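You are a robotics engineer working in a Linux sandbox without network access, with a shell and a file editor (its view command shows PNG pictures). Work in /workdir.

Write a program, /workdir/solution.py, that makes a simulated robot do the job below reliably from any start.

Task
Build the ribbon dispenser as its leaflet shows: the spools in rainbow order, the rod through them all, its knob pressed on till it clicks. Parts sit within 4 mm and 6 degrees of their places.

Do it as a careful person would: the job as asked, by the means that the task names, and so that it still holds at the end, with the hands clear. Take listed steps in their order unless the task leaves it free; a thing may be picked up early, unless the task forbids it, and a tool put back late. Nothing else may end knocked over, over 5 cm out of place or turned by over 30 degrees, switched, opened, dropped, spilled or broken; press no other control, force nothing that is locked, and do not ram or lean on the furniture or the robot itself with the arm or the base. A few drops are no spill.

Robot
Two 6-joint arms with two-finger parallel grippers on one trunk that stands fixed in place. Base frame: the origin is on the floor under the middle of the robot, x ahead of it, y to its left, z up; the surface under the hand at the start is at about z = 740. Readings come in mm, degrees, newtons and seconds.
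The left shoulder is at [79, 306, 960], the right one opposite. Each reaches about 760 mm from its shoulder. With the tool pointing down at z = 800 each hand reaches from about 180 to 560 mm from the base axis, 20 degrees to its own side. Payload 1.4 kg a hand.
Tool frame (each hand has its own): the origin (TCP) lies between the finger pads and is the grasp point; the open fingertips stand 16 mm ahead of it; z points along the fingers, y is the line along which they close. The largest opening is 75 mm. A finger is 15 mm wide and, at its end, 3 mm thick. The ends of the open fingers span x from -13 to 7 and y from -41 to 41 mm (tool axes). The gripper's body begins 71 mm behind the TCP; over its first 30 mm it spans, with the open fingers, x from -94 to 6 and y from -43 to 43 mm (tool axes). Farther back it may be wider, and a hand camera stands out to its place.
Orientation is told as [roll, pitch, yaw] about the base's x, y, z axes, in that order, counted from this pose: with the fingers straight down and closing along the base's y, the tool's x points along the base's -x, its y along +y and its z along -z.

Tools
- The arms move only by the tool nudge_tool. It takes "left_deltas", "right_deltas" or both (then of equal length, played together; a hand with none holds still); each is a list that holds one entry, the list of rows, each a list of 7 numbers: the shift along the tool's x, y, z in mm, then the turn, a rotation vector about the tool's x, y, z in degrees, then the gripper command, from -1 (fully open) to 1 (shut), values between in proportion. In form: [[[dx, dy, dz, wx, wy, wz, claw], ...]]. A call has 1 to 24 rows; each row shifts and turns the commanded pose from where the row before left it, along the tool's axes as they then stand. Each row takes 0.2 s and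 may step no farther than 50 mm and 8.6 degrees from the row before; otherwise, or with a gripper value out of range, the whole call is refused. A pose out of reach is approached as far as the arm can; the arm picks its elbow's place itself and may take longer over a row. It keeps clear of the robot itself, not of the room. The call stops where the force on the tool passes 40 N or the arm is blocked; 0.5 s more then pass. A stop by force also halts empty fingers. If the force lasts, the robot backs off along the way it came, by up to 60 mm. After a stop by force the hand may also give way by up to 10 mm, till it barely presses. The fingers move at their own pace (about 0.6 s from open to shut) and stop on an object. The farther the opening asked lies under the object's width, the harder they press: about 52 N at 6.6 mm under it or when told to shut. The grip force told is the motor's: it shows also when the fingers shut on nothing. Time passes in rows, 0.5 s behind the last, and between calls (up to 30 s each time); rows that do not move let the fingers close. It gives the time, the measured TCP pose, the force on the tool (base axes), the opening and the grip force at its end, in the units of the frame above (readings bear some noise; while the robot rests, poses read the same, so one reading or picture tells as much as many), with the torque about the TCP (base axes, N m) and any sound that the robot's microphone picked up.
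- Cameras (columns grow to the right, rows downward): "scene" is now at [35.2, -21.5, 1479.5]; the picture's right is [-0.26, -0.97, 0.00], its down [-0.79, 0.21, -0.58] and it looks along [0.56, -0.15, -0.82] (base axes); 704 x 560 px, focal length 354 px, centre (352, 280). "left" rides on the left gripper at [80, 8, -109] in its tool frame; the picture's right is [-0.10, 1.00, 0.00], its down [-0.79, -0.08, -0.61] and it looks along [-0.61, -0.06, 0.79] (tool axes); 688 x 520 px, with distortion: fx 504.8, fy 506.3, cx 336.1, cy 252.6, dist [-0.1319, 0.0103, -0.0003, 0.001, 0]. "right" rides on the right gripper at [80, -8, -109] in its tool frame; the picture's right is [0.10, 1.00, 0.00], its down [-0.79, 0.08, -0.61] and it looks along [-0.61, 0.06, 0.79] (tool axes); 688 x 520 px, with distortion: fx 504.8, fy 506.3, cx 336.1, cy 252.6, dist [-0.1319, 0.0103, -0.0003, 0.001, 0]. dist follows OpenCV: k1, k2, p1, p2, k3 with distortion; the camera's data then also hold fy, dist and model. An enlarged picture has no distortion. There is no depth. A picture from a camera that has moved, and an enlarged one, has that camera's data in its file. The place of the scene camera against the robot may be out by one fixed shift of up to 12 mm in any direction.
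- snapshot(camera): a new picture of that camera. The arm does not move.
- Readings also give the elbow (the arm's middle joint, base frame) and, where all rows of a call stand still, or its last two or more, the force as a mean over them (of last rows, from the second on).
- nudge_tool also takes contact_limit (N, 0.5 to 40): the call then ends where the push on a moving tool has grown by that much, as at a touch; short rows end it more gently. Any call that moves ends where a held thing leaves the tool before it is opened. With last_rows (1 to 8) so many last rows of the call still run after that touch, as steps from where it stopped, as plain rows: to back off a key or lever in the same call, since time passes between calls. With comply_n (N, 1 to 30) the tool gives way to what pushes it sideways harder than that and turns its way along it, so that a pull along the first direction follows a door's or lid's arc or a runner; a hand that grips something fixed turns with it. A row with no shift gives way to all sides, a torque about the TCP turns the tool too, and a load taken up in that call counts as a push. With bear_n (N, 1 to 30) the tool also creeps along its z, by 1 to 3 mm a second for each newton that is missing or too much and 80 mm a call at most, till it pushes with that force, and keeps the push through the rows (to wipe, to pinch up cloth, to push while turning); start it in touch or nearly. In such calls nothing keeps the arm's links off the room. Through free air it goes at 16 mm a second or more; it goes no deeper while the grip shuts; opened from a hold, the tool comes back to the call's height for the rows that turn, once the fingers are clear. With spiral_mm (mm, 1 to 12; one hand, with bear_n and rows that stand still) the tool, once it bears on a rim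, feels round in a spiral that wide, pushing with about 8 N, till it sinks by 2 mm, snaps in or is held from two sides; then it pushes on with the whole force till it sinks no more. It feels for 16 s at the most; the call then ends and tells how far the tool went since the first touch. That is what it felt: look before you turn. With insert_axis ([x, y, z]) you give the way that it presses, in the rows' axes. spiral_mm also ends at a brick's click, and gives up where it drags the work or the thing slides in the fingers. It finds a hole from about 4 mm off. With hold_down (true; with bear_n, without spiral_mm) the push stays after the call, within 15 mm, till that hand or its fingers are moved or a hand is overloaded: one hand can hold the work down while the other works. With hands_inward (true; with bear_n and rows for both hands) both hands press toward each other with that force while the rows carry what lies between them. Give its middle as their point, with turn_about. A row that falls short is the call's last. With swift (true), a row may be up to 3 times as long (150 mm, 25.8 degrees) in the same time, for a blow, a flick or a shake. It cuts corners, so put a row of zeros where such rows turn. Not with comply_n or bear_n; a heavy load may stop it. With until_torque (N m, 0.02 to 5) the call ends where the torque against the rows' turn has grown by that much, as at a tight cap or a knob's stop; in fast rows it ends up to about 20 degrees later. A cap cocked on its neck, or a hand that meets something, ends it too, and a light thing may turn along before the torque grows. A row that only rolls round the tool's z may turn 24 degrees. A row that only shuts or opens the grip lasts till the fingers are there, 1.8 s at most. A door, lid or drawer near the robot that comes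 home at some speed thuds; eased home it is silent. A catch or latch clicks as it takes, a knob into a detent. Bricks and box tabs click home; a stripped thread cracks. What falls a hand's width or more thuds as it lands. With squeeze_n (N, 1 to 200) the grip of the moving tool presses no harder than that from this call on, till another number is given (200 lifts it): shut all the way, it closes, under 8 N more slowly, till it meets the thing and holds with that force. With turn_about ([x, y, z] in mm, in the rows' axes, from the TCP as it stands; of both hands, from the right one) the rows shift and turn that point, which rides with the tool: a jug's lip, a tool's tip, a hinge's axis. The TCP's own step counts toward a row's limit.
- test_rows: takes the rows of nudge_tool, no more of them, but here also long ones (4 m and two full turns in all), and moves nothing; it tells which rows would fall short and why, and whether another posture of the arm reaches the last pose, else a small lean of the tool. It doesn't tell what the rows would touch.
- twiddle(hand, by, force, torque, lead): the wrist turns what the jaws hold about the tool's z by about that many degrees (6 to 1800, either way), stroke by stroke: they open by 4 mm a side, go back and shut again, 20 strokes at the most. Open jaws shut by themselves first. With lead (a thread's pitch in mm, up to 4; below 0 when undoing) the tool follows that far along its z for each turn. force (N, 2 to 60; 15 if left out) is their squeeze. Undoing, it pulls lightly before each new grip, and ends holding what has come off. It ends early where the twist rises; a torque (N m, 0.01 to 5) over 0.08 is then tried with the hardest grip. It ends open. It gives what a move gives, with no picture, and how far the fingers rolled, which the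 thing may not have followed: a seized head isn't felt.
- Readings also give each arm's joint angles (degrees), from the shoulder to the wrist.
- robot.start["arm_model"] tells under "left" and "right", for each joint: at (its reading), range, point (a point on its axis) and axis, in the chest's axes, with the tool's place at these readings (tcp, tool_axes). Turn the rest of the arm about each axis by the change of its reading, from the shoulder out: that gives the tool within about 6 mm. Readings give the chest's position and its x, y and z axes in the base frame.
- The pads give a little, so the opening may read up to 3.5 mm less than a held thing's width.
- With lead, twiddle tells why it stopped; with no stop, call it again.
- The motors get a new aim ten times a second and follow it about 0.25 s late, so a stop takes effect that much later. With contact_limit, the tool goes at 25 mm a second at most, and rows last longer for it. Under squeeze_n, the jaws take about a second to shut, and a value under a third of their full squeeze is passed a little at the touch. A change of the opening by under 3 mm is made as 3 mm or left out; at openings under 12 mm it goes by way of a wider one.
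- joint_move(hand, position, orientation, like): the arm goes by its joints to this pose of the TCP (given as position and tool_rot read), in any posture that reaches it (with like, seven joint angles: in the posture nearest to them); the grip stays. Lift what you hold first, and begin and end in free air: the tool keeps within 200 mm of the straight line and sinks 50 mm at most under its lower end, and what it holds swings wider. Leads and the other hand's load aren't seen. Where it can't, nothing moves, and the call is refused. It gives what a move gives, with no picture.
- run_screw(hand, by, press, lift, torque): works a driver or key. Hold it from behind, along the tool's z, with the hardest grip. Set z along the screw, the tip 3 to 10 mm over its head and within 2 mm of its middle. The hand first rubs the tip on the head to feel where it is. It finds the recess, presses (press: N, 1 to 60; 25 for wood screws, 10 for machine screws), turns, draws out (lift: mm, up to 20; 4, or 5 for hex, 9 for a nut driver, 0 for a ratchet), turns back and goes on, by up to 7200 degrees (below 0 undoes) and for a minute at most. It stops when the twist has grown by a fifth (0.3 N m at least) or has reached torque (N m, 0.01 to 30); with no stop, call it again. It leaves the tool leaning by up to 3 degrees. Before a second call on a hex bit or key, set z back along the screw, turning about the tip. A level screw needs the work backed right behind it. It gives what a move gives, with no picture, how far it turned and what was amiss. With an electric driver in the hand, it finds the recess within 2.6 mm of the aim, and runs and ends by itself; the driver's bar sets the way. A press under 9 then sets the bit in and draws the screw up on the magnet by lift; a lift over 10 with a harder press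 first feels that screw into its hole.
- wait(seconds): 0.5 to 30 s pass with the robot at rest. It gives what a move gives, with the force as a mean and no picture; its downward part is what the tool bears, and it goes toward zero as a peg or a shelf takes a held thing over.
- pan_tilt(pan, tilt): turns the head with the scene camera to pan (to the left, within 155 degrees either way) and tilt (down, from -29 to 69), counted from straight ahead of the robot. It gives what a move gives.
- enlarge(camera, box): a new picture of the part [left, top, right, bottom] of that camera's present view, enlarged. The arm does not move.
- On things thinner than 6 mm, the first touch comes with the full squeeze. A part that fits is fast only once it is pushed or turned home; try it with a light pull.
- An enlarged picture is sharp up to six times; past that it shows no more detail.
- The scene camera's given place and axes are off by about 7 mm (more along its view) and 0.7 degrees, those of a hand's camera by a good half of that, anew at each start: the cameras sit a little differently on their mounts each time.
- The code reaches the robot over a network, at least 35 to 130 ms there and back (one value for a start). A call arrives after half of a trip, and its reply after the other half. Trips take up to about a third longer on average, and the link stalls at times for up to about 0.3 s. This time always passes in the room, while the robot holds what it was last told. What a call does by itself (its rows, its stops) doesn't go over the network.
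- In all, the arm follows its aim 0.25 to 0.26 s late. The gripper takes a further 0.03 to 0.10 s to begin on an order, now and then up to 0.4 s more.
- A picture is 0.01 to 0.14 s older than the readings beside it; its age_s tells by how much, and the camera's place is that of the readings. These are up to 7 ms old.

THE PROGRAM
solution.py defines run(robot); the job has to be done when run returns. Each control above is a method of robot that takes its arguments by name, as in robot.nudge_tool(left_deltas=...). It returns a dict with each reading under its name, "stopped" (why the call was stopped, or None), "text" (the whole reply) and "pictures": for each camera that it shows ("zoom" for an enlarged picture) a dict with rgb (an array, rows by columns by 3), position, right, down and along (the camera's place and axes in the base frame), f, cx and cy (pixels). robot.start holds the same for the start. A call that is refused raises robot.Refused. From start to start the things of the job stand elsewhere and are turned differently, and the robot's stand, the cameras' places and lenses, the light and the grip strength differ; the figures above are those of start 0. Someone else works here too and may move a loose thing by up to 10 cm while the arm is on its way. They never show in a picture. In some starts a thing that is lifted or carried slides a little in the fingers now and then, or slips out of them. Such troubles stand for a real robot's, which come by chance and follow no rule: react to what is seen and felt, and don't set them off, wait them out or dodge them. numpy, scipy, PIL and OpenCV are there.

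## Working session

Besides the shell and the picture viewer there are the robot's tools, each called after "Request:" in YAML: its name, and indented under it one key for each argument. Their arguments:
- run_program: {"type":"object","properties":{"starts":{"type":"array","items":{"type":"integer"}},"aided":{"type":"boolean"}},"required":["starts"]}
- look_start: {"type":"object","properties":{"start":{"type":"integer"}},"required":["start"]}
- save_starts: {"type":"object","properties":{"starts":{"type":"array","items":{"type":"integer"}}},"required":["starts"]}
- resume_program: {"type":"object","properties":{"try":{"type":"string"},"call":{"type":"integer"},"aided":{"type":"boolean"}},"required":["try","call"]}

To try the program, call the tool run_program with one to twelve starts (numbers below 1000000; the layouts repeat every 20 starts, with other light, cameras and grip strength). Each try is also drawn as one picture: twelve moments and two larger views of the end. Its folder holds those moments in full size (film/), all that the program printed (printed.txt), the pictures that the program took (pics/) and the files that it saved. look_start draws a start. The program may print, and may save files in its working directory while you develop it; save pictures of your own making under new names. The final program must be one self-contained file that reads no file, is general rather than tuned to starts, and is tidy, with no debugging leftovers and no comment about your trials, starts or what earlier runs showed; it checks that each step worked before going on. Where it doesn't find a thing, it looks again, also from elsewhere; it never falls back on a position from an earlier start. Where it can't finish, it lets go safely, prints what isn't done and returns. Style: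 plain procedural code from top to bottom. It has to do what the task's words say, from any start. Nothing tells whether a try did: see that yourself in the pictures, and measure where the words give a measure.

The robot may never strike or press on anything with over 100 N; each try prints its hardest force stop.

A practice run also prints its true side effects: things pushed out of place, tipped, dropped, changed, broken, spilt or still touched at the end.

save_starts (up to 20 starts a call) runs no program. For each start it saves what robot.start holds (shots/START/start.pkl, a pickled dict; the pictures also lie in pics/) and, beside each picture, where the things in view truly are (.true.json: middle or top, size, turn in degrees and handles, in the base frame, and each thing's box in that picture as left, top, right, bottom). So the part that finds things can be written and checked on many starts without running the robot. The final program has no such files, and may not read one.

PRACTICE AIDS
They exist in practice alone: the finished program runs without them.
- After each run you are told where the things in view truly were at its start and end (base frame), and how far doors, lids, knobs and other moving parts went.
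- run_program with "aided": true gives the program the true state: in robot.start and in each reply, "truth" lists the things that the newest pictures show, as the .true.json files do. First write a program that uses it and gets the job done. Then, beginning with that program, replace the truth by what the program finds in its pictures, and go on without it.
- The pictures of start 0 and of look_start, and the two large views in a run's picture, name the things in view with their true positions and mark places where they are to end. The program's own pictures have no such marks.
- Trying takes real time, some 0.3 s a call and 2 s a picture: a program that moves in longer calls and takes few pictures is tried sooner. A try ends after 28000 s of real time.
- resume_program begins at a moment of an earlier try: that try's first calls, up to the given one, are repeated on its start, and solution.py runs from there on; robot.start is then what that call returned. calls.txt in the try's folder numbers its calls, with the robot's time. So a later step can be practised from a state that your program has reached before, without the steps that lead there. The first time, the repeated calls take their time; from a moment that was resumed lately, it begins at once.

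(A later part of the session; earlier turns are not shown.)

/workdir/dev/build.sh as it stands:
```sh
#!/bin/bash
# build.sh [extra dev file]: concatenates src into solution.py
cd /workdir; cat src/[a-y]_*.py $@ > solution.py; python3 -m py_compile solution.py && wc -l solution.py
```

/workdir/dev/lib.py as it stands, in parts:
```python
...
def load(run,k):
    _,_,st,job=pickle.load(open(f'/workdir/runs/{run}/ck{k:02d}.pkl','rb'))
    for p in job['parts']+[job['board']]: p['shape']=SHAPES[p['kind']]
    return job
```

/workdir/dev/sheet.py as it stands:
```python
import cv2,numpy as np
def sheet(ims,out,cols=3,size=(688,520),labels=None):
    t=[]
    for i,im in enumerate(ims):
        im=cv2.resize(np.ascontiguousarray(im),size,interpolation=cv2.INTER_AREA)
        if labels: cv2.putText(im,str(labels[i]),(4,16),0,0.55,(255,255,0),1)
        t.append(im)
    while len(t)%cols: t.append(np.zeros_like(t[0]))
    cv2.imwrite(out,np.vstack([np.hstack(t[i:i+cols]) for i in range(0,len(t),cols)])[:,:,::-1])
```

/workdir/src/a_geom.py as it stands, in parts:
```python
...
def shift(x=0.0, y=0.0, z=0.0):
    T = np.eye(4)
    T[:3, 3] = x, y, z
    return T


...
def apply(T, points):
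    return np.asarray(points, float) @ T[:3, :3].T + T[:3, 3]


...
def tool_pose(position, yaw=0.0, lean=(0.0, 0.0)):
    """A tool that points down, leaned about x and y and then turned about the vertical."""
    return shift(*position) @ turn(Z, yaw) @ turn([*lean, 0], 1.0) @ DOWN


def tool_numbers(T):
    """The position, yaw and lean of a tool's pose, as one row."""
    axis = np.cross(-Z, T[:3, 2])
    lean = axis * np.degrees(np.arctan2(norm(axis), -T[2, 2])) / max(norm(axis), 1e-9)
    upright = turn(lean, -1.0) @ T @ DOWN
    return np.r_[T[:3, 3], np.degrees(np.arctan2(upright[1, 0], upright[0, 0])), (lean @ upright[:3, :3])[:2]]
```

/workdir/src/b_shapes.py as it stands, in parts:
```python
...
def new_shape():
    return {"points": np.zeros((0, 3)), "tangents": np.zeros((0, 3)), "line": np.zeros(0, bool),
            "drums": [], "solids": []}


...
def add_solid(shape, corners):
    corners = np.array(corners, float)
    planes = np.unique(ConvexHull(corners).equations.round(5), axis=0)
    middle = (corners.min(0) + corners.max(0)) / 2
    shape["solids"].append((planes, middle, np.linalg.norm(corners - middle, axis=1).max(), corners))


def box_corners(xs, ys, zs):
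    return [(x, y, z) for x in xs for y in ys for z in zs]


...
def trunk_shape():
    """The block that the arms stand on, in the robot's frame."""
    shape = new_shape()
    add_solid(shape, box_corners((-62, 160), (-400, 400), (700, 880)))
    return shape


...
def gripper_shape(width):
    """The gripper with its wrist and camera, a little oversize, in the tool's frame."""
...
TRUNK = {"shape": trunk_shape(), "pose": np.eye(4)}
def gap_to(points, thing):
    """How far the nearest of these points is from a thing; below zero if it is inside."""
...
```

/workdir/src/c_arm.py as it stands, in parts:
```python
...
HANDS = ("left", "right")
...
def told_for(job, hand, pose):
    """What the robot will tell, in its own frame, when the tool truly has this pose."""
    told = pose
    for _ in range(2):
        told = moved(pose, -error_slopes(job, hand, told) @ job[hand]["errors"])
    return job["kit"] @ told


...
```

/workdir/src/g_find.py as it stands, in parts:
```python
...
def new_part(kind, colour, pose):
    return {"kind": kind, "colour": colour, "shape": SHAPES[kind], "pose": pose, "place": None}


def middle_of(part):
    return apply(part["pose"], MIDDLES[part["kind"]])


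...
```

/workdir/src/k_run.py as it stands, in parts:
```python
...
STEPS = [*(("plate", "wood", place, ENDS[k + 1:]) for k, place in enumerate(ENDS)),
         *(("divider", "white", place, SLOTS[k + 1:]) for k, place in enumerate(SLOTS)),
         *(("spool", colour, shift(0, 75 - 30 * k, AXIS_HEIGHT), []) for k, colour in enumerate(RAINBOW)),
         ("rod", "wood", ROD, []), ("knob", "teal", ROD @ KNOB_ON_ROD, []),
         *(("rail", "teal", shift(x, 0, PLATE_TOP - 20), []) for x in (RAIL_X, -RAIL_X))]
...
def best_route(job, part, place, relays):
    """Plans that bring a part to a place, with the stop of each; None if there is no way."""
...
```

```bash
cd /workdir; ls dev runs | head -100; cat dev/lib.py; cat dev/z_dev.py
```

```text
dev:
F.pkl
ba.py
build.sh
cfg.json
d4.pkl
d5.pkl
d7.pkl
ed.py
g4.pkl
g4b.pkl
geo.py
grid.py
kin.py
lg.sh
lib.py
o7.pkl
p4.pkl
p5.py
sheet.py
summ.py
t1.py
t10.py
t11.py
t12.py
t13.py
t14.py
t15.py
t16.py
t17.py
t18.py
t19.py
t2.py
t20.py
t21.py
t22.py
t3.py
t4.py
t5.py
t6.py
t7.py
t8.py
t9.py
z_dev.py
z_probe.py
z_probe2.py
z_survey.py

runs:
002_start0
003_start0
004_start0
005_start4
006_start4
007_start4
008_start1
008_start10
008_start18
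008_start4
008_start6
009_start12
010_start12
011_start12
012_start12
013_start12
014_start12
015_start12
016_start12
017_start21
017_start24
017_start26
017_start30
018_start24
019_start22
019_start23
019_start29
019_start32
019_start40
019_start44
019_start46
019_start50
020_start25
020_start28
020_start31
020_start34
020_start35
020_start38
020_start41
020_start43
020_start64
020_start70
021_start25
022_start27
022_start33
022_start39
022_start45
022_start48
022_start51
022_start58
022_start61
import glob,pickle,json,sys,time
for f in sorted(glob.glob('/workdir/src/[a-y]_*.py')): exec(compile(open(f).read(),f,'exec'))
from sheet import sheet
np.set_printoptions(precision=2,suppress=True,linewidth=200)
def overlay(view,things,others=(),scale=1,col=(0,255,0),im=None):
    if im is None: im=cv2.resize(np.clip(view['rgb'],0,255).astype(np.uint8),None,fx=scale,fy=scale,interpolation=cv2.INTER_CUBIC)
    p,t,l=visible_edges(view,things,others)
    px,n=edge_pixels(view,p,t)
    for (u,v),ll in zip((px+.5)*scale-.5,l): cv2.circle(im,(int(u*16),int(v*16)),10,(255,0,255) if ll else col,-1,cv2.LINE_AA,4)
    return im
def tool_of(r,h):
    T=shift(*r[h+'_position']);T[:3,:3]=Rotation.from_euler('xyz',r[h+'_tool_rot'],degrees=True).as_matrix();return T@DOWN
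def kit0():
    T=lambda k,x,y,z:dict(kind=k,shape=SHAPES[k],pose=shift(x,y,z))
    return [T('board',0,0,0),T('mat',-35,0,0)]+[T('plate',25,y,0) for y in (360,315)]+[T('divider',x,y,0) for x,y in ((70,260),(70,215),(70,170),(-25,260),(-25,215))]+[T('spool',x,y,28) for x in (-30,70) for y in (-200,-270,-340)]+[T('rod',-135,-9,16),T('rail',-110,-265,0),T('rail',-160,-265,0),T('knob',-110,200,12)]
def origin(s):
    c=json.load(open(f'/workdir/shots/{s%20}/pics/000_scene.true.json'))['things'][0]['centre'];return np.array([c[0]-25,c[1]-360,746])
MOUNT0={"left":twist([80.1,7.9,-108.9,-28.45,-31.35,91.78]),"right":twist([80.1,-7.9,-108.7,-30.56,-27.70,81.11])}
def pic(run,n):
    C=[int(l.split()[0]) for l in open(f'/workdir/runs/{run}/calls.txt') if l.split()[-1] in('snapshot','enlarge')]
    F=sorted(glob.glob(f'/workdir/runs/{run}/pics/*.png'),key=lambda f:int(f.split('/')[-1].split('_')[0]))[3:]
    f=F[C.index(n)];d=json.load(open(f[:-3]+'json'));d['rgb']=cv2.imread(f)[:,:,::-1];return d
def load(run,k):
    _,_,st,job=pickle.load(open(f'/workdir/runs/{run}/ck{k:02d}.pkl','rb'))
    for p in job['parts']+[job['board']]: p['shape']=SHAPES[p['kind']]
    return job


# ======================= DEV ONLY
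import pickle,os,json,time,traceback
CFG=json.load(open('/workdir/dev/cfg.json'))
np.set_printoptions(precision=2,suppress=True,linewidth=220)
LOG=None;CALLS=[0];NPIC=[0];VIEWS=[];T0=time.time()
def log(*a):
    print(*a,file=LOG,flush=True)
def fmt(v,n=1): return '['+' '.join(f'{x:.{n}f}' for x in v)+']'
class Counted:
    def __init__(s,r): s.r=r;s.start=r.start;s.Refused=r.Refused
    def __getattr__(s,n):
        f=getattr(s.r,n)
        def g(**k):
            if CALLS[0]>=CFG.get('calls',1e9): raise SystemError('call limit')
            CALLS[0]+=1;r=f(**k)
            if n=='test_rows' and 'short' in r['text']: log(f'   #{CALLS[0]} WHY',re.sub(r'(, \d+)+','',r['text'])[:150])
            t=' '.join(l for l in r['text'].splitlines() if l.split(':')[0] not in r)
            if n=='nudge_tool' and (t or r['stopped']): log(f'   #{CALLS[0]} REMARK',r['stopped'],t[:600])
            if 'left_position' in r: print(CALLS[0],n[:5],r['clock'],','.join(x[0]+str(len(k[x][0])) for x in k if 'deltas' in x),*[fmt(r[h+'_position'])+fmt(r[h+'_tool_rot'])+'F'+fmt(r[h+'_ft_force'])+f"w{r[h+'_width']} g{r[h+'_gripper_force']} |" for h in HANDS],file=TRACE,flush=True)
            for key in r:
                if 'sound' in key or 'heard' in key: log(f'   #{CALLS[0]} SOUND',r[key])
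            return r
        return g
def draw(view,things,others,col,im):
    try: p,t,l=visible_edges(view,things,others)
    except ValueError: return
    if len(p):
        for (u,v) in edge_pixels(view,p[~l],t[~l])[0]: cv2.circle(im,(int(u*16),int(v*16)),8,col,-1,cv2.LINE_AA,4)
_hv=hand_view
def hand_view(job,hand,spot=None):
    before=tool_now(job,hand);v=_hv(job,hand,spot);v['hand']=hand;v['call']=CALLS[0]
    v['jump']=offset(before,tool_now(job,hand));VIEWS.append(v);del VIEWS[:-4]
    if v['match']<0.6 or norm(v['jump'][:3])>4 or CFG.get('views'): log(f"     #{CALLS[0]} view {hand} m{v['match']:.2f} jump {fmt(v['jump'])}")
    if v['match']<0.5: save(job,v,None)
    return v
def save(job,v,part,old=None):
    im=np.clip(v['rgb'],0,255).astype(np.uint8);hands=hand_things(job,'left')+hand_things(job,'right')
    draw(v,[t for t in standing(job) if t is not old],hands,(0,255,255),im)
    if part is not None: draw(v,[part],[t for t in standing(job)+hands if t is not old],(0,255,0),im)
    cv2.imwrite(f"v{v['call']:04d}.jpg",im[:,:,::-1],[1,85])
_me=measure
def measure(job,views,part,prior,doubt):
    hand=views[0].get('hand','left');[v.setdefault('call',CALLS[0]+1000) for v in views];held=job[hand]['held'] is part;r=_me(job,views,part,prior,doubt);tool=tool_now(job,hand);pose=part['pose']
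    for v in views: save(job,v,dict(part,pose=pose),part)
    part['pose']=pose
    log(f"   #{CALLS[0]} look {'held' if held else 'free'} {int(r)} q{part['quality']:.2f} m{fmt([v.get('match',1) for v in views],2)} at {fmt(offset(np.eye(4),part['pose'] if part['pose'][0,0]>0 else part['pose']@turn(Z,180)))}",
        ('slid '+fmt(untwist(inv(tool)@part['pose']@inv(prior)@tool))) if held else 'tool '+fmt(apply(inv(part['pose']),tool[:3,3])),f"w{width_of(job,hand):.1f} F{fmt(job['reading'][hand+'_ft_force'],0)}")
    return r
_ss=see_seated
def see_seated(job,views,part,goal):
    r=_ss(job,views,part,goal)
    if not r: log('   NOTE not seated',part['colour'],part['kind'],fmt(untwist(inv(goal)@part['pose'])))
    return r
_pt=press_together
def press_together(job,inward):
    r=_pt(job,inward)
    if not r: log('   NOTE no click')
    return r
_ri=run_in
def run_in(job,hand,aim,away):
    r=_ri(job,hand,aim,away)
    if CFG.get('lag'): log('      lag',fmt(job[hand]['lag']),fmt(np.degrees(joint_turns(job[hand],job[hand]['aim'])[0]-joint_turns(job[hand],job[hand]['told'])[0]),2))
    return r
_fm=find_missing
def find_missing(job,view):
    _fm(job,view);view['call']=CALLS[0];save(job,view,None);pickle.dump((view,job['parts']),open(f'fm{CALLS[0]}.pkl','wb'));log('missing',missing_parts(job))
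_cb=check_board
def check_board(job):
    a=job['board']['pose'];_cb(job)
    if a is not job['board']['pose']: log('   BOARD',fmt(untwist(job['board']['pose']),2))
_lr=look_round
def look_round(job,*a):
    log(f'  #{CALLS[0]} LOOKROUND',a[:2]);print('lookround',CALLS[0],a[:2]);return _lr(job,*a)
_dr=drive
def drive(job,paths):
    r=_dr(job,paths)
    if not r:
        log(f'   #{CALLS[0]} SHORT',*[h+fmt(tool_numbers(job[h]['told']),0)+'->'+fmt(tool_numbers(p[-1]),0) for h,p in paths.items()])
    return r
_take=take
def take(job,part,plan):
    log(f"  #{CALLS[0]} take {plan['hand']} {part['colour']} {part['kind']} cost {plan['cost']:.1f}",fmt(tool_numbers(plan['take']),0),'->',fmt(tool_numbers(plan['leave']),0))
    return _take(job,part,plan)
def checkpoint(job,k):
    pickle.dump((CALLS[0],k,job['robot'].start,{n:v for n,v in job.items() if n!='robot'}),open(f'ck{k:02d}.pkl','wb'))
    log(f'== step {k} at call {CALLS[0]} clock {job["reading"]["clock"]} real {time.time()-T0:.0f}')
FIRST=[0]
_begin=begin
def begin(job):
    robot=job['robot'];r=_begin(job);log('begin',r);log('missing',missing_parts(job),'kit',fmt(untwist(job['kit'])));return r
_fill=fill
def fill(job,*step):
    k=[s[2] is step[2] for s in STEPS].index(True)
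    if k<FIRST[0]: return True
    checkpoint(job,k)
    if k>=CFG.get('last',99): raise SystemError('last')
    r=_fill(job,*step)
    if not r: print('FAILED',k)
    elif k==len(STEPS)-1: checkpoint(job,k+1)
    return r
_run=run
def run(robot):
    global LOG,TRACE,begin,new_job
    TRACE=open('trace.txt','w');LOG=open('log.txt','w');robot=Counted(robot)
    try:
        if robot.start.get('clock',1)>0.5 or 'arm_model' not in robot.start:
            CALLS[0],FIRST[0],robot.start,job=pickle.load(open(CFG['resume'],'rb'));job['robot']=robot
            for p in job['parts']+[job['board']]:
                p['shape']=SHAPES[p['kind']]
                if p['place'] is not None: p['place']=next(s[2] for s in STEPS if np.allclose(s[2],p['place']))
            new_job=lambda robot:job;begin=lambda job:True
        _run(robot)
    except SystemError as e: print('SYS',e)
    except Exception:
        log(traceback.format_exc());print(traceback.format_exc()[-600:])
_ue=unknown_errors
_pv=place_view
def place_view(job,hand,view):
    r=_pv(job,hand,view)
    if 'afresh' in view and view['match']: log(f"   NOTE afresh {hand} {view['afresh']:.2f} -> {view['match']:.2f}")
    view['afresh']=r['match'];return r
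_fo=forget
def forget(job,part):
    log('   NOTE forget',part['kind'],fmt(middle_of(part),0));_fo(job,part)
_pb=put_back
def put_back(job,hand):
    log('   NOTE put back');_pb(job,hand)
```

```bash
cd /workdir; cat > /tmp/p1.py <<'EOF'
import sys,pickle
sys.path.insert(0,'dev')
from lib import *
d=pickle.load(open('runs/028_start58/limits.pkl','rb'))
print(len(d))
n=0
for told,gap,text in d:
    ref="body" in text
    if ref and gap>3:
        t=tool_numbers(told)
        print(np.round(t,0),round(gap,1), text[:0])
        n+=1
print(n)
print([x[2] for x in d if 'body' in x[2]][0])
EOF
python3 /tmp/p1.py
```

```text
900
[ 171. -438.  772.  -94.  -11.    6.] 7.5 
[ 185. -417.  802.  -92.   -0.   23.] 9.4 
[ 171. -424.  783.  -99.  -22.   -1.] 10.2 
[ 190. -415.  772.  -94.  -11.   15.] 12.9 
[ 200. -422.  791.  -87.    8.    6.] 5.2 
[ 171. -414.  866.  -81.   -5.  -11.] 4.8 
[ 172. -414.  807.  -86.   -7.   -1.] 3.8 
[ 171. -429.  772.  -87.  -17.   11.] 10.6 
[ 171. -451.  772.  -94.   -9.  -12.] 3.6 
[ 169. -427.  832.  -84.  -16.    2.] 17.8 
[ 165. -426.  772.  -97.  -14.   10.] 11.3 
[ 170. -438.  772.  -93.  -17.  -13.] 4.6 
[ 170. -433.  806.  -80.   -7.   -6.] 6.6 
[ 164. -435.  802.  -92.  -15.   -4.] 10.9 
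[ 193. -460.  788.  -95.   -0.  -23.] 6.2 
[ 191. -437.  772. -100.    1.   -1.] 16.7 
[ 170. -443.  799.  -97.  -19.  -13.] 14.1 
[ 168. -461.  772.  -88.  -24.  -21.] 9.1 
[ 174. -441.  823.  -82.  -27.  -19.] 7.1 
[ 170. -437.  829.  -89.  -17.    0.] 38.5 
[ 166. -420.  772.  -87.  -23.    9.] 10.1 
[ 209. -424.  772.  -88.    5.    5.] 11.2 
[ 198. -406.  772.  -93.   -1.   21.] 10.6 
[ 162. -428.  800.  -92.   -7.   14.] 16.9 
24
right hand would fall short: row 2 (row 2: the arm would meet the robot's body; short by 39.0 mm and 0.0 degrees; no clear posture reaches the last pose from here)
```

```bash
cd /workdir; cat > /tmp/p1.py <<'EOF'
import sys,pickle,itertools
sys.path.insert(0,'dev')
from lib import *
d=pickle.load(open('runs/028_start58/limits.pkl','rb'))
d=[x for x in d if 'body' in x[2] or 'short' not in x[2]]
ref=np.array(['body' in x[2] for x in d]);print(len(d),ref.sum())
def gaps(boxes,w):
    s=new_shape()
    for b in boxes: add_solid(s,box_corners(*b))
    T={'shape':s,'pose':np.eye(4)}
    return np.array([gap_to(apply(x[0],gripper_shape(w)['points']),T) for x in d])
for X1,Y1,Z1 in itertools.product((160,),(400,415,425,435,445),(880,887,895)):
    g=gaps([((-62,X1),(-Y1,Y1),(700,Z1))],20)
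    print(X1,Y1,Z1,[(t,int((ref&(g>t)).sum()),int((~ref&(g<=t)).sum())) for t in (0,5,8)])
EOF
python3 /tmp/p1.py; cat dev/z_probe2.py | head -50
```

```text
900 170
160 400 880 [(0, 31, 103), (5, 20, 180), (8, 15, 235)]
160 400 887 [(0, 28, 112), (5, 18, 194), (8, 14, 251)]
160 400 895 [(0, 27, 125), (5, 18, 207), (8, 14, 266)]
160 415 880 [(0, 16, 111), (5, 6, 196), (8, 1, 265)]
160 415 887 [(0, 15, 122), (5, 5, 213), (8, 1, 277)]
160 415 895 [(0, 13, 134), (5, 5, 226), (8, 1, 292)]
160 425 880 [(0, 4, 125), (5, 0, 216), (8, 0, 282)]
160 425 887 [(0, 4, 136), (5, 0, 231), (8, 0, 294)]
160 425 895 [(0, 3, 146), (5, 0, 245), (8, 0, 309)]
160 435 880 [(0, 0, 146), (5, 0, 234), (8, 0, 297)]
160 435 887 [(0, 0, 160), (5, 0, 249), (8, 0, 310)]
160 435 895 [(0, 0, 169), (5, 0, 264), (8, 0, 326)]
160 445 880 [(0, 0, 160), (5, 0, 252), (8, 0, 315)]
160 445 887 [(0, 0, 172), (5, 0, 269), (8, 0, 327)]
160 445 895 [(0, 0, 185), (5, 0, 284), (8, 0, 345)]


def run(robot):
    import pickle
    job = new_job(robot);rng=np.random.default_rng(1);out=[]
    drive(job,{'right':path_through(job['right']['aim'],[tool_pose((300,-400,880))],FAST)})
    set_opening(job,'right',20)
    a=job['right']['aim']
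    while len(out)<900:
        T=tool_pose((rng.uniform(160,230),rng.uniform(-490,-300),rng.choice([772,rng.uniform(772,900)])),rng.choice([-90,-90,90])+rng.normal()*6,(0,0))
        T=moved(T,np.r_[0,0,0,rng.uniform(-25,25),rng.uniform(-8,25),0])
        g=gap_to(apply(T,gripper_shape(20)['points']),TRUNK)
        via=T.copy();via[0,3]=270
        if min(joint_turns(job['right'],P)[1] for P in (T,via))<4 or not -12<g<45: continue
        r=robot.test_rows(right_deltas=[[[*untwist(inv(a)@via).tolist(),job['right']['claw']],[*untwist(inv(via)@T).tolist(),job['right']['claw']]]])
        out.append((T,g,r['text']))
    pickle.dump(out,open('limits.pkl','wb'));print(sum('short' in o[2] for o in out))
```

```bash
cd /workdir; ls runs/025_start118/*.pkl | tr '\n' ' '; ls runs/024_start58/ck*.pkl | tail -3;  cat > /tmp/p2.py <<'EOF'
import sys,pickle,itertools
sys.path.insert(0,'dev')
from lib import *
for Y1 in (400,425):
  s=new_shape();add_solid(s,box_corners((-62,160),(-Y1,Y1),(700,880)));TRUNK['shape']=s
  for run,k in (('025_start118',16),('025_start118',15),('024_start58',16),('024_start58',15),('025_start101',16),('025_start115',16),('025_start115',15),('025_start102',15),('025_start102',16),('025_start134',16)):
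    try: job=load(run,k)
    except Exception as e: print(run,k,e);continue
    for h in HANDS: job[h].setdefault('failed',[])
    for part in job['parts']:
        if part['kind']=='rail' and part['place'] is None:
            r=best_route(job,part,STEPS[k][2],[])
            if r is None: print(Y1,run,k,middle_of(part),None);continue
            p=r[0][0]
            print(Y1,run,k,middle_of(part).round(),p['hand'],round(p['cost'],1),tool_numbers(told_for(job,p['hand'],p['take'])).round(),tool_numbers(told_for(job,p['hand'],p['leave'])).round())
EOF
python3 /tmp/p2.py
```

```text
runs/025_start118/ck00.pkl runs/025_start118/ck01.pkl runs/025_start118/ck02.pkl runs/025_start118/ck03.pkl runs/025_start118/ck04.pkl runs/025_start118/ck05.pkl runs/025_start118/ck06.pkl runs/025_start118/ck07.pkl runs/025_start118/ck08.pkl runs/025_start118/ck09.pkl runs/025_start118/ck10.pkl runs/025_start118/ck11.pkl runs/025_start118/ck12.pkl runs/025_start118/ck13.pkl runs/025_start118/ck14.pkl runs/025_start118/ck15.pkl runs/025_start118/ck16.pkl runs/025_start118/fm1016.pkl runs/025_start118/fm1023.pkl runs/025_start118/fm1047.pkl runs/025_start118/fm1054.pkl runs/025_start118/fm11.pkl runs/025_start118/fm14.pkl runs/025_start118/fm20.pkl runs/025_start118/fm23.pkl runs/025_start118/fm8.pkl runs/025_start118/fm862.pkl runs/025_start118/fm869.pkl runs/025_start118/fm893.pkl runs/025_start118/fm900.pkl runs/025_start118/fm932.pkl runs/025_start118/fm954.pkl runs/025_start118/fm961.pkl runs/025_start118/fm985.pkl runs/025_start118/fm992.pkl runs/024_start58/ck15.pkl
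runs/024_start58/ck16.pkl
runs/024_start58/ck17.pkl
400 025_start118 15 [-160. -265.   10.] right 1.0 [ 212. -333.  771.  -89.  -10.    1.] [407. -73. 843.  91.   2.  -0.]
400 024_start58 15 [-160. -265.   10.] right 1.0 [ 211. -332.  771.  -89.   -9.    1.] [409. -73. 844.  91.   2.  -0.]
400 025_start101 16 [ -87. -226.   10.] right 0.0 [ 283. -243.  770.   94.    0.   -1.] [331. -16. 843.  92.   1.  -2.]
400 025_start115 16 [ -87. -241.   10.] right 0.0 [ 286. -253.  777.   91.   -4.    2.] [332.  -2. 851.  92.  -5.  -1.]
400 025_start115 15 [ -87. -241.   10.] right 0.0 [ 286. -254.  776.   91.   -4.    2.] [407.  -5. 851.  92.  -5.  -0.]
400 025_start115 15 [-110. -265.   10.] right 0.0 [ 263. -280.  776.   92.   -4.    2.] [407.  -5. 851.  92.  -5.  -0.]
400 025_start102 15 [-160. -265.   10.] right 1.7 [ 209. -284.  770.   89.    8.   -1.] [404. -20. 844.  89.   1.  -1.]
400 025_start102 15 [-110. -265.   10.] right 0.0 [ 259. -284.  769.   89.    1.   -1.] [404. -20. 844.  89.   1.  -1.]
400 025_start102 16 [-110. -265.   10.] right 0.0 [ 259. -284.  770.   89.    0.   -1.] [331. -19. 844.  89.   1.  -1.]
400 025_start134 16 [ -86. -316.   10.] right 0.0 [ 333. -389.  774.  -96.    2.    1.] [379. -64. 844.  90.   0.  -3.]
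425 025_start118 15 [-160. -265.   10.] right 1.0 [ 212. -333.  771.  -89.  -10.    1.] [407. -73. 843.  91.   2.  -0.]
425 024_start58 15 [-160. -265.   10.] right 1.0 [ 211. -332.  771.  -89.   -9.    1.] [409. -73. 844.  91.   2.  -0.]
425 025_start101 16 [ -87. -226.   10.] right 0.0 [ 283. -243.  770.   94.    0.   -1.] [331. -16. 843.  92.   1.  -2.]
425 025_start115 16 [ -87. -241.   10.] right 0.0 [ 286. -253.  777.   91.   -4.    2.] [332.  -2. 851.  92.  -5.  -1.]
425 025_start115 15 [ -87. -241.   10.] right 0.0 [ 286. -254.  776.   91.   -4.    2.] [407.  -5. 851.  92.  -5.  -0.]
425 025_start115 15 [-110. -265.   10.] right 0.0 [ 263. -280.  776.   92.   -4.    2.] [407.  -5. 851.  92.  -5.  -0.]
425 025_start102 15 [-160. -265.   10.] right 1.7 [ 209. -284.  770.   89.    8.   -1.] [404. -20. 844.  89.   1.  -1.]
425 025_start102 15 [-110. -265.   10.] right 0.0 [ 259. -284.  769.   89.    1.   -1.] [404. -20. 844.  89.   1.  -1.]
425 025_start102 16 [-110. -265.   10.] right 0.0 [ 259. -284.  770.   89.    0.   -1.] [331. -19. 844.  89.   1.  -1.]
425 025_start134 16 [ -86. -316.   10.] right 0.0 [ 333. -389.  774.  -96.    2.    1.] [379. -64. 844.  90.   0.  -3.]
```

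```bash
cd /workdir; cat > /tmp/p2.py <<'EOF'
import sys,pickle,itertools
sys.path.insert(0,'dev')
from lib import *
for Y1 in (400,415,425):
  s=new_shape();add_solid(s,box_corners((-62,160),(-Y1,Y1),(700,880)));TRUNK['shape']=s
  for run,k in (('025_start118',16),('024_start58',16),('022_start58',0),('020_start38',0)):
   for dy in (0,):
    try: job=load(run,k)
    except Exception as e: print(run,k,e);continue
    for h in HANDS: job[h].setdefault('failed',[])
    part=new_part('rail','teal',shift(-187,-325+dy,0));job['parts']=[p for p in job['parts'] if p['kind']!='rail' or p['place'] is not None]+[part]
    if k==0: job['parts']=[part]
    r=best_route(job,part,STEPS[16][2],[])
    if r is None: print(Y1,run,k,middle_of(part),None);continue
    p=r[0][0]
    print(Y1,run,k,middle_of(part).round(),p['hand'],round(p['cost'],1),tool_numbers(told_for(job,p['hand'],p['take'])).round(),tool_numbers(told_for(job,p['hand'],p['leave'])).round(),tool_numbers(p['take']).round())
EOF
python3 /tmp/p2.py; grep -n "take right teal rail" runs/024_start58/log.txt runs/025_start118/log.txt; python3 - <<'EOF'
import json
for t in json.load(open('/workdir/shots/18/pics/000_scene.true.json'))['things']: print(t)
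EOF
```

```text
400 025_start118 16 [-187. -325.   10.] right 4.0 [ 186. -418.  772.  -89.   -9.    1.] [334. -48. 844.  91.   2.  -0.] [-185. -350.   25.  -90.   -8.   -0.]
400 024_start58 16 [-187. -325.   10.] right 4.5 [ 185. -416.  771.  -89.   -9.    1.] [336. -47. 844.  91.   2.  -0.] [-185. -350.   25.  -90.   -8.   -0.]
400 022_start58 0 [-187. -325.   10.] right 4.6 [ 186. -440.  771.  -89.   -9.    2.] [334. -23. 845.  91.   2.   1.] [-185. -375.   25.  -90.   -8.   -0.]
400 020_start38 0 [-187. -325.   10.] right 4.3 [ 187. -441.  771.  -89.   -9.    2.] [334. -22. 845.  90.   2.   1.] [-185. -375.   25.  -90.   -8.   -0.]
415 025_start118 16 [-187. -325.   10.] right 4.3 [ 186. -443.  772.  -89.   -9.    1.] [334. -23. 845.  91.   2.  -0.] [-185. -375.   25.  -90.   -8.   -0.]
415 024_start58 16 [-187. -325.   10.] right 5.0 [ 185. -442.  772.  -89.   -9.    1.] [336. -22. 845.  91.   2.  -0.] [-185. -375.   25.  -90.   -8.   -0.]
415 022_start58 0 [-187. -325.   10.] right 4.6 [ 186. -440.  771.  -89.   -9.    2.] [334. -23. 845.  91.   2.   1.] [-185. -375.   25.  -90.   -8.   -0.]
415 020_start38 0 [-187. -325.   10.] right 4.3 [ 187. -441.  771.  -89.   -9.    2.] [334. -22. 845.  90.   2.   1.] [-185. -375.   25.  -90.   -8.   -0.]
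425 025_start118 16 [-187. -325.   10.] right 5.6 [ 186. -443.  772.  -89.   -9.    1.] [334. -23. 845.  91.   2.  -0.] [-185. -375.   25.  -90.   -8.   -0.]
425 024_start58 16 [-187. -325.   10.] right 6.2 [ 185. -442.  772.  -89.   -9.    1.] [336. -22. 845.  91.   2.  -0.] [-185. -375.   25.  -90.   -8.   -0.]
425 022_start58 0 [-187. -325.   10.] right 6.6 [ 186. -440.  771.  -89.   -9.    2.] [334. -23. 845.  91.   2.   1.] [-185. -375.   25.  -90.   -8.   -0.]
425 020_start38 0 [-187. -325.   10.] right 6.3 [ 187. -441.  771.  -89.   -9.    2.] [334. -22. 845.  90.   2.   1.] [-185. -375.   25.  -90.   -8.   -0.]
runs/024_start58/log.txt:362:  #1137 take right teal rail cost 1.0 [-158 -265 25 -90 -8 -0] -> [37 -0 97 90 0 0]
runs/024_start58/log.txt:378:  #1213 take right teal rail cost 1.1 [-188 -373 25 -92 -8 0] -> [-37 -0 97 90 0 0]
runs/024_start58/log.txt:387:  #1235 take right teal rail cost 2.4 [-187 -378 25 -91 -14 -10] -> [-37 -0 97 90 0 -10]
runs/025_start118/log.txt:197:  #761 take right teal rail cost 1.0 [-159 -265 25 -90 -8 -0] -> [37 0 97 90 0 0]
runs/025_start118/log.txt:226:  #900 take right teal rail cost 1.0 [-188 -374 25 -92 -8 0] -> [-37 0 97 90 0 0]
{'name': 'wooden end plate', 'centre': [395.0, 290.0, 788.0], 'size': [6.0, 96.0, 84.0], 'yaw': -90.0, 'tilt': 0, 'foot_top_z': [746.0, 830.0], 'box': [158, 272, 180, 326]}
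{'name': 'wooden end plate', 'centre': [395.0, 245.0, 788.0], 'size': [6.0, 96.0, 84.0], 'yaw': -90.0, 'tilt': 0, 'foot_top_z': [746.0, 830.0], 'box': [179, 268, 200, 320]}
{'name': 'white divider', 'centre': [440.0, 190.0, 783.0], 'size': [4.0, 56.0, 74.0], 'yaw': -90.0, 'tilt': 0, 'foot_top_z': [746.0, 820.0]}
{'name': 'white divider', 'centre': [440.0, 145.0, 783.0], 'size': [4.0, 56.0, 74.0], 'yaw': -90.0, 'tilt': 0, 'foot_top_z': [746.0, 820.0], 'box': [232, 264, 242, 286]}
{'name': 'white divider', 'centre': [440.0, 100.0, 783.0], 'size': [4.0, 56.0, 74.0], 'yaw': -90.0, 'tilt': 0, 'foot_top_z': [746.0, 820.0], 'box': [250, 257, 261, 282]}
{'name': 'white divider', 'centre': [345.0, 190.0, 783.0], 'size': [4.0, 56.0, 74.0], 'yaw': -90.0, 'tilt': 0, 'foot_top_z': [746.0, 820.0], 'box': [212, 297, 227, 328]}
{'name': 'white divider', 'centre': [345.0, 145.0, 783.0], 'size': [4.0, 56.0, 74.0], 'yaw': -90.0, 'tilt': 0, 'foot_top_z': [746.0, 820.0], 'box': [236, 291, 247, 323]}
{'name': 'red satin spool', 'centre': [340.0, -340.0, 774.0], 'size': [56.0, 56.0, 22.0], 'yaw': 180.0, 'tilt': 90, 'foot_top_z': [746.0, 802.0], 'box': [437, 247, 457, 272]}
{'name': 'orange satin spool', 'centre': [440.0, -270.0, 774.0], 'size': [56.0, 56.0, 22.0], 'yaw': 180.0, 'tilt': 90, 'foot_top_z': [746.0, 802.0], 'box': [397, 220, 414, 244]}
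{'name': 'yellow satin spool', 'centre': [340.0, -410.0, 774.0], 'size': [56.0, 56.0, 22.0], 'yaw': 180.0, 'tilt': 90, 'foot_top_z': [746.0, 802.0], 'box': [464, 241, 485, 266]}
{'name': 'green satin spool', 'centre': [440.0, -410.0, 774.0], 'size': [56.0, 56.0, 22.0], 'yaw': 180.0, 'tilt': 90, 'foot_top_z': [746.0, 802.0], 'box': [452, 208, 467, 232]}
{'name': 'blue satin spool', 'centre': [340.0, -270.0, 774.0], 'size': [56.0, 56.0, 22.0], 'yaw': 180.0, 'tilt': 90, 'foot_top_z': [746.0, 802.0], 'box': [410, 254, 429, 279]}
{'name': 'purple satin spool', 'centre': [440.0, -340.0, 774.0], 'size': [56.0, 56.0, 22.0], 'yaw': 180.0, 'tilt': 90, 'foot_top_z': [746.0, 802.0], 'box': [423, 215, 441, 238]}
{'name': 'wooden spool rod', 'centre': [235.0, -79.0, 762.0], 'size': [24.0, 24.0, 226.0], 'yaw': -16.0, 'tilt': 90, 'foot_top_z': [750.0, 774.0], 'box': [301, 312, 403, 345]}
{'name': 'teal notched rail', 'centre': [183.0, -395.0, 756.0], 'size': [216.0, 6.0, 20.0], 'yaw': 88.0, 'tilt': 0, 'foot_top_z': [746.0, 766.0], 'box': [447, 312, 504, 328]}
{'name': 'teal notched rail', 'centre': [210.0, -335.0, 756.0], 'size': [216.0, 6.0, 20.0], 'yaw': -90.0, 'tilt': 0, 'foot_top_z': [746.0, 766.0], 'box': [419, 299, 510, 327]}
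```

```bash
cd /workdir; sed -n 378,392p runs/024_start58/log.txt | cut -c1-230; sed -n 226,240p runs/025_start118/log.txt | cut -c1-230; cat > /tmp/p3.py <<'EOF'
import sys,pickle,itertools
sys.path.insert(0,'dev')
from lib import *
for Y1 in (400,425,435):
  s=new_shape();add_solid(s,box_corners((-62,160),(-Y1,Y1),(700,880)));TRUNK['shape']=s
  print(Y1,[[round(gap_to(apply(tool_pose((x,y,z),yaw,lean),gripper_shape(20)['points']),TRUNK),1) for z in (772,800,820,850)] for x,y,yaw,lean in ((183,-442,-92,(-9,1)),(183,-445,-91,(-15,-8)),(183,-465,-92,(-9,1)))])
EOF
python3 /tmp/p3.py
```

```text
  #1213 take right teal rail cost 1.1 [-188 -373 25 -92 -8 0] -> [-37 -0 97 90 0 0]
     #1218 view right m0.53 jump [-0.7 0.5 0.1 0.3 0.0 -0.1]
   #1218 look free 1 q0.48 m[0.53] at [-189.4 -373.4 0.1 0.1 1.4 -3.0] tool [0.0 -2.0 77.2] w20.0 F[-1 -0 0]
   #1219 WHY right hand would fall short: row 1 (row 1: the arm would meet the robot's body; short by 14.0 mm and 2.0 degrees; no clear posture reaches the last po
   #1220 SHORT right[183 -439 824 -91 -9 1]->[182 -438 796 -92 -10 1]
  #1223 LOOKROUND ('rail', 'teal')
   NOTE forget rail [-189 -373 10]
missing [('rail', 'teal')]
missing []
  #1235 take right teal rail cost 2.4 [-187 -378 25 -91 -14 -10] -> [-37 -0 97 90 0 -10]
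     #1240 view right m0.59 jump [-1.2 0.7 0.0 0.3 -0.1 -0.1]
   #1240 look free 1 q0.55 m[0.59] at [-189.3 -377.9 0.2 0.1 -0.1 -2.3] tool [-3.6 -2.8 75.9] w19.8 F[0 1 1]
   #1243 look free 1 q0.57 m[0.61] at [-189.3 -377.9 0.4 0.4 0.0 -2.5] tool [-2.0 -1.7 52.5] w19.8 F[1 -0 0]
   #1246 look free 1 q0.57 m[0.60] at [-189.2 -377.9 0.5 0.6 0.0 -2.5] tool [-2.0 0.8 50.8] w19.8 F[-0 -1 1]
   #1249 look free 1 q0.61 m[0.63] at [-189.2 -377.9 0.5 1.0 0.1 -2.6] tool [-1.5 -1.3 25.5] w19.8 F[-0 0 1]
  #900 take right teal rail cost 1.0 [-188 -374 25 -92 -8 0] -> [-37 0 97 90 0 0]
   NOTE afresh right 0.55 -> 0.65
     #905 view right m0.55 jump [0.8 -0.6 0.1 0.3 0.0 0.0]
   #905 look free 1 q0.74 m[0.55] at [-187.2 -325.6 0.6 0.7 -0.0 -2.4] tool [-4.2 48.9 77.1] w20.5 F[0 0 1]
  #908 LOOKROUND ('rail', 'teal')
missing []
   NOTE forget rail [-187 -326 11]
  #932 LOOKROUND ('rail', 'teal')
     #950 view right m0.77 jump [2.4 -4.4 -0.1 -0.4 -0.4 -2.0]
   #954 look free 0 q0.40 m[1.00 0.77 0.77] at [-37.0 0.0 72.0 0.0 0.0 0.0] tool [-107.7 594.5 182.2] w74.6 F[0 0 -1]
   #954 look free 0 q0.40 m[1.00 0.77 0.77] at [-37.0 0.0 72.0 0.0 0.0 0.0] tool [-107.7 594.5 182.2] w74.6 F[0 0 -1]
missing [('rail', 'teal')]
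missing []
   NOTE forget rail [-187 -325 10]
  #961 LOOKROUND ('rail', 'teal')
400 [[np.float64(14.2), np.float64(16.1), np.float64(33.7), 50.0], [np.float64(21.8), np.float64(21.8), np.float64(21.8), np.float64(44.9)], [np.float64(14.2), np.float64(16.1), np.float64(34.4), 50.0]]
425 [[np.float64(6.9), np.float64(6.9), np.float64(8.3), np.float64(9.0)], [np.float64(-0.1), np.float64(-0.1), np.float64(4.1), np.float64(7.6)], [np.float64(14.2), np.float64(16.1), np.float64(33.7), 50.0]]
435 [[np.float64(-3.1), np.float64(-3.1), np.float64(-0.2), np.float64(3.5)], [np.float64(-5.7), np.float64(-5.7), np.float64(3.2), np.float64(6.3)], [np.float64(14.2), np.float64(16.1), np.float64(22.0), 50.0]]
```

```bash
cd /workdir; sed -i 's/for Y1 in (400,415,425)/for Y1 in (430,435)/; s/for dy in (0,)/for dy in (0,15,-15)/' /tmp/p2.py; python3 /tmp/p2.py
```

```text
430 025_start118 16 [-187. -325.   10.] right 7.3 [ 186. -443.  772.  -89.   -9.    1.] [334. -23. 845.  91.   2.  -0.] [-185. -375.   25.  -90.   -8.   -0.]
430 025_start118 16 [-187. -310.   10.] right 8.6 [ 186. -448.  772.  -89.   -9.    1.] [334.  -3. 845.  91.   2.  -0.] [-185. -380.   25.  -90.   -8.   -0.]
430 025_start118 16 [-187. -340.   10.] right 4.4 [ 186. -458.  772.  -89.   -9.    1.] [334. -23. 845.  91.   2.  -0.] [-185. -390.   25.  -90.   -8.   -0.]
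430 024_start58 16 [-187. -325.   10.] right 8.3 [ 185. -462.  772.  -89.   -9.    1.] [336.  -2. 845.  91.   2.  -0.] [-185. -395.   25.  -90.   -8.   -0.]
430 024_start58 16 [-187. -310.   10.] right 9.5 [ 185. -447.  772.  -89.   -9.    1.] [336.  -2. 845.  91.   2.  -0.] [-185. -380.   25.  -90.   -8.   -0.]
430 024_start58 16 [-187. -340.   10.] right 5.0 [ 185. -457.  772.  -89.   -9.    1.] [336. -22. 845.  91.   2.  -0.] [-185. -390.   25.  -90.   -8.   -0.]
430 022_start58 0 [-187. -325.   10.] right 6.8 [ 187. -460.  771.  -89.   -8.    2.] [334.  -3. 845.  91.   2.   1.] [-185. -395.   25.  -90.   -8.   -0.]
430 022_start58 0 [-187. -310.   10.] right 8.5 [ 187. -445.  772.  -90.   -8.   12.] [ 333. -142.  842.  -90.   -1.   10.] [-185. -380.   25.  -91.   -8.   10.]
430 022_start58 0 [-187. -340.   10.] right 4.5 [ 186. -455.  771.  -89.   -9.    2.] [334. -23. 845.  91.   2.   1.] [-185. -390.   25.  -90.   -8.   -0.]
430 020_start38 0 [-187. -325.   10.] right 6.6 [ 187. -461.  771.  -89.   -9.    2.] [334.  -2. 846.  90.   2.   1.] [-185. -395.   25.  -90.   -8.   -0.]
430 020_start38 0 [-187. -310.   10.] right 8.3 [ 187. -446.  772.  -90.   -9.   12.] [ 332. -141.  842.  -90.   -1.   10.] [-185. -380.   25.  -91.   -8.   10.]
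430 020_start38 0 [-187. -340.   10.] right 4.3 [ 187. -456.  771.  -89.   -9.    2.] [334. -22. 845.  90.   2.   1.] [-185. -390.   25.  -90.   -8.   -0.]
435 025_start118 16 [-187. -325.   10.] right 7.4 [ 186. -463.  772.  -89.   -9.    1.] [334.  -3. 845.  91.   2.  -0.] [-185. -395.   25.  -90.   -8.   -0.]
435 025_start118 16 [-187. -310.   10.] right 10.3 [ 186. -448.  772.  -89.   -9.    1.] [334.  -3. 845.  91.   2.  -0.] [-185. -380.   25.  -90.   -8.   -0.]
435 025_start118 16 [-187. -340.   10.] right 4.4 [ 186. -458.  772.  -89.   -9.    1.] [334. -23. 845.  91.   2.  -0.] [-185. -390.   25.  -90.   -8.   -0.]
435 024_start58 16 [-187. -325.   10.] right 8.3 [ 185. -462.  772.  -89.   -9.    1.] [336.  -2. 845.  91.   2.  -0.] [-185. -395.   25.  -90.   -8.   -0.]
435 024_start58 16 [-187. -310.   10.] right 11.5 [ 185. -447.  773.  -90.   -9.   11.] [ 333. -139.  843.  -89.   -2.   10.] [-185. -380.   25.  -91.   -8.   10.]
435 024_start58 16 [-187. -340.   10.] right 5.0 [ 185. -457.  772.  -89.   -9.    1.] [336. -22. 845.  91.   2.  -0.] [-185. -390.   25.  -90.   -8.   -0.]
435 022_start58 0 [-187. -325.   10.] right 6.8 [ 187. -460.  771.  -89.   -8.    2.] [334.  -3. 845.  91.   2.   1.] [-185. -395.   25.  -90.   -8.   -0.]
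435 022_start58 0 [-187. -310.   10.] right 9.3 [ 188. -445.  772.  -91.  -15.   12.] [ 333. -142.  842.  -90.   -1.   10.] [-184. -380.   25.  -91.  -14.   10.]
435 022_start58 0 [-187. -340.   10.] right 5.0 [ 186. -455.  771.  -89.   -9.    2.] [334. -23. 845.  91.   2.   1.] [-185. -390.   25.  -90.   -8.   -0.]
435 020_start38 0 [-187. -325.   10.] right 6.6 [ 187. -461.  771.  -89.   -9.    2.] [334.  -2. 846.  90.   2.   1.] [-185. -395.   25.  -90.   -8.   -0.]
435 020_start38 0 [-187. -310.   10.] right 9.1 [ 187. -446.  772.  -90.   -9.   12.] [ 332. -141.  842.  -90.   -1.   10.] [-185. -380.   25.  -91.   -8.   10.]
435 020_start38 0 [-187. -340.   10.] right 4.7 [ 187. -456.  771.  -89.   -9.    2.] [334. -22. 845.  90.   2.   1.] [-185. -390.   25.  -90.   -8.   -0.]
```

```bash
cd /workdir; grep "== step 1[56]" runs/025_start118/log.txt runs/024_start58/log.txt; sed -i 's/box_corners((-62, 160), (-400, 400), (700, 880))/box_corners((-62, 160), (-435, 435), (700, 880))/' src/b_shapes.py; echo '{"calls":1500,"resume":"/workdir/runs/025_start118/ck16.pkl"}' > dev/cfg.json; dev/build.sh dev/z_dev.py
```

```text
runs/025_start118/log.txt:== step 15 at call 761 clock 783.5 real 1783
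runs/025_start118/log.txt:== step 16 at call 833 clock 861.1 real 1939
runs/024_start58/log.txt:== step 15 at call 1137 clock 1240.7 real 1745
runs/024_start58/log.txt:== step 16 at call 1196 clock 1304.9 real 1818
2007 solution.py
```

Request:
resume_program:
  try: "025_start118"
  call: 833

```text
start 118: the program ran to its end; ended at 2557 s after 667 calls; force stops 5, the hardest at 45 N; side effects: rd wall3 is still touched; rd rail1 is still touched; picture: runs/029_start118/film.png
truly, at the start (base frame, mm): wooden end plate middle [395.0, 290.0, 788.0], turned -90.0 degrees; wooden end plate middle [395.0, 245.0, 788.0], turned -90.0 degrees; white divider middle [440.0, 190.0, 783.0], turned -90.0 degrees; white divider middle [440.0, 145.0, 783.0], turned -90.0 degrees; white divider middle [440.0, 100.0, 783.0], turned -90.0 degrees; white divider middle [345.0, 190.0, 783.0], turned -90.0 degrees; white divider middle [345.0, 145.0, 783.0], turned -90.0 degrees; red satin spool middle [340.0, -340.0, 774.0], turned 180.0 degrees; orange satin spool middle [440.0, -270.0, 774.0], turned 180.0 degrees; yellow satin spool middle [340.0, -410.0, 774.0], turned 180.0 degrees; green satin spool middle [440.0, -410.0, 774.0], turned 180.0 degrees; blue satin spool middle [340.0, -270.0, 774.0], turned 180.0 degrees; purple satin spool middle [440.0, -340.0, 774.0], turned 180.0 degrees; wooden spool rod middle [235.0, -79.0, 762.0], turned -16.0 degrees; teal notched rail middle [183.0, -395.0, 756.0], turned 88.0 degrees; teal notched rail middle [210.0, -335.0, 756.0], turned -90.0 degrees
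truly, at the end (base frame, mm): wooden end plate middle [207.0, -489.0, 763.0], turned 127.0 degrees; wooden end plate middle [154.0, -417.0, 921.0], turned 112.0 degrees; white divider middle [197.0, -472.0, 786.0], turned 127.0 degrees; white divider middle [190.0, -464.0, 810.0], turned 127.0 degrees; white divider middle [185.0, -455.0, 834.0], turned 127.0 degrees; white divider middle [177.0, -442.0, 862.0], turned 103.0 degrees; wooden spool rod middle [181.0, -450.0, 846.0], turned 179.0 degrees; teal notched rail middle [229.0, -461.0, 797.0], turned 79.0 degrees; ribbon project board middle [231.0, -152.0, 751.0], turned -100.0 degrees; slotted oak plinth middle [298.0, -406.0, 760.0], turned 102.0 degrees
lookround 836 ('rail', 'teal')
lookround 1181 ('rail', 'teal')
lookround 1253 ('rail', 'teal')
lookround 1323 ('rail', 'teal')
lookround 1391 ('rail', 'teal')
lookround 1459 ('rail', 'teal')
SYS call limit
```

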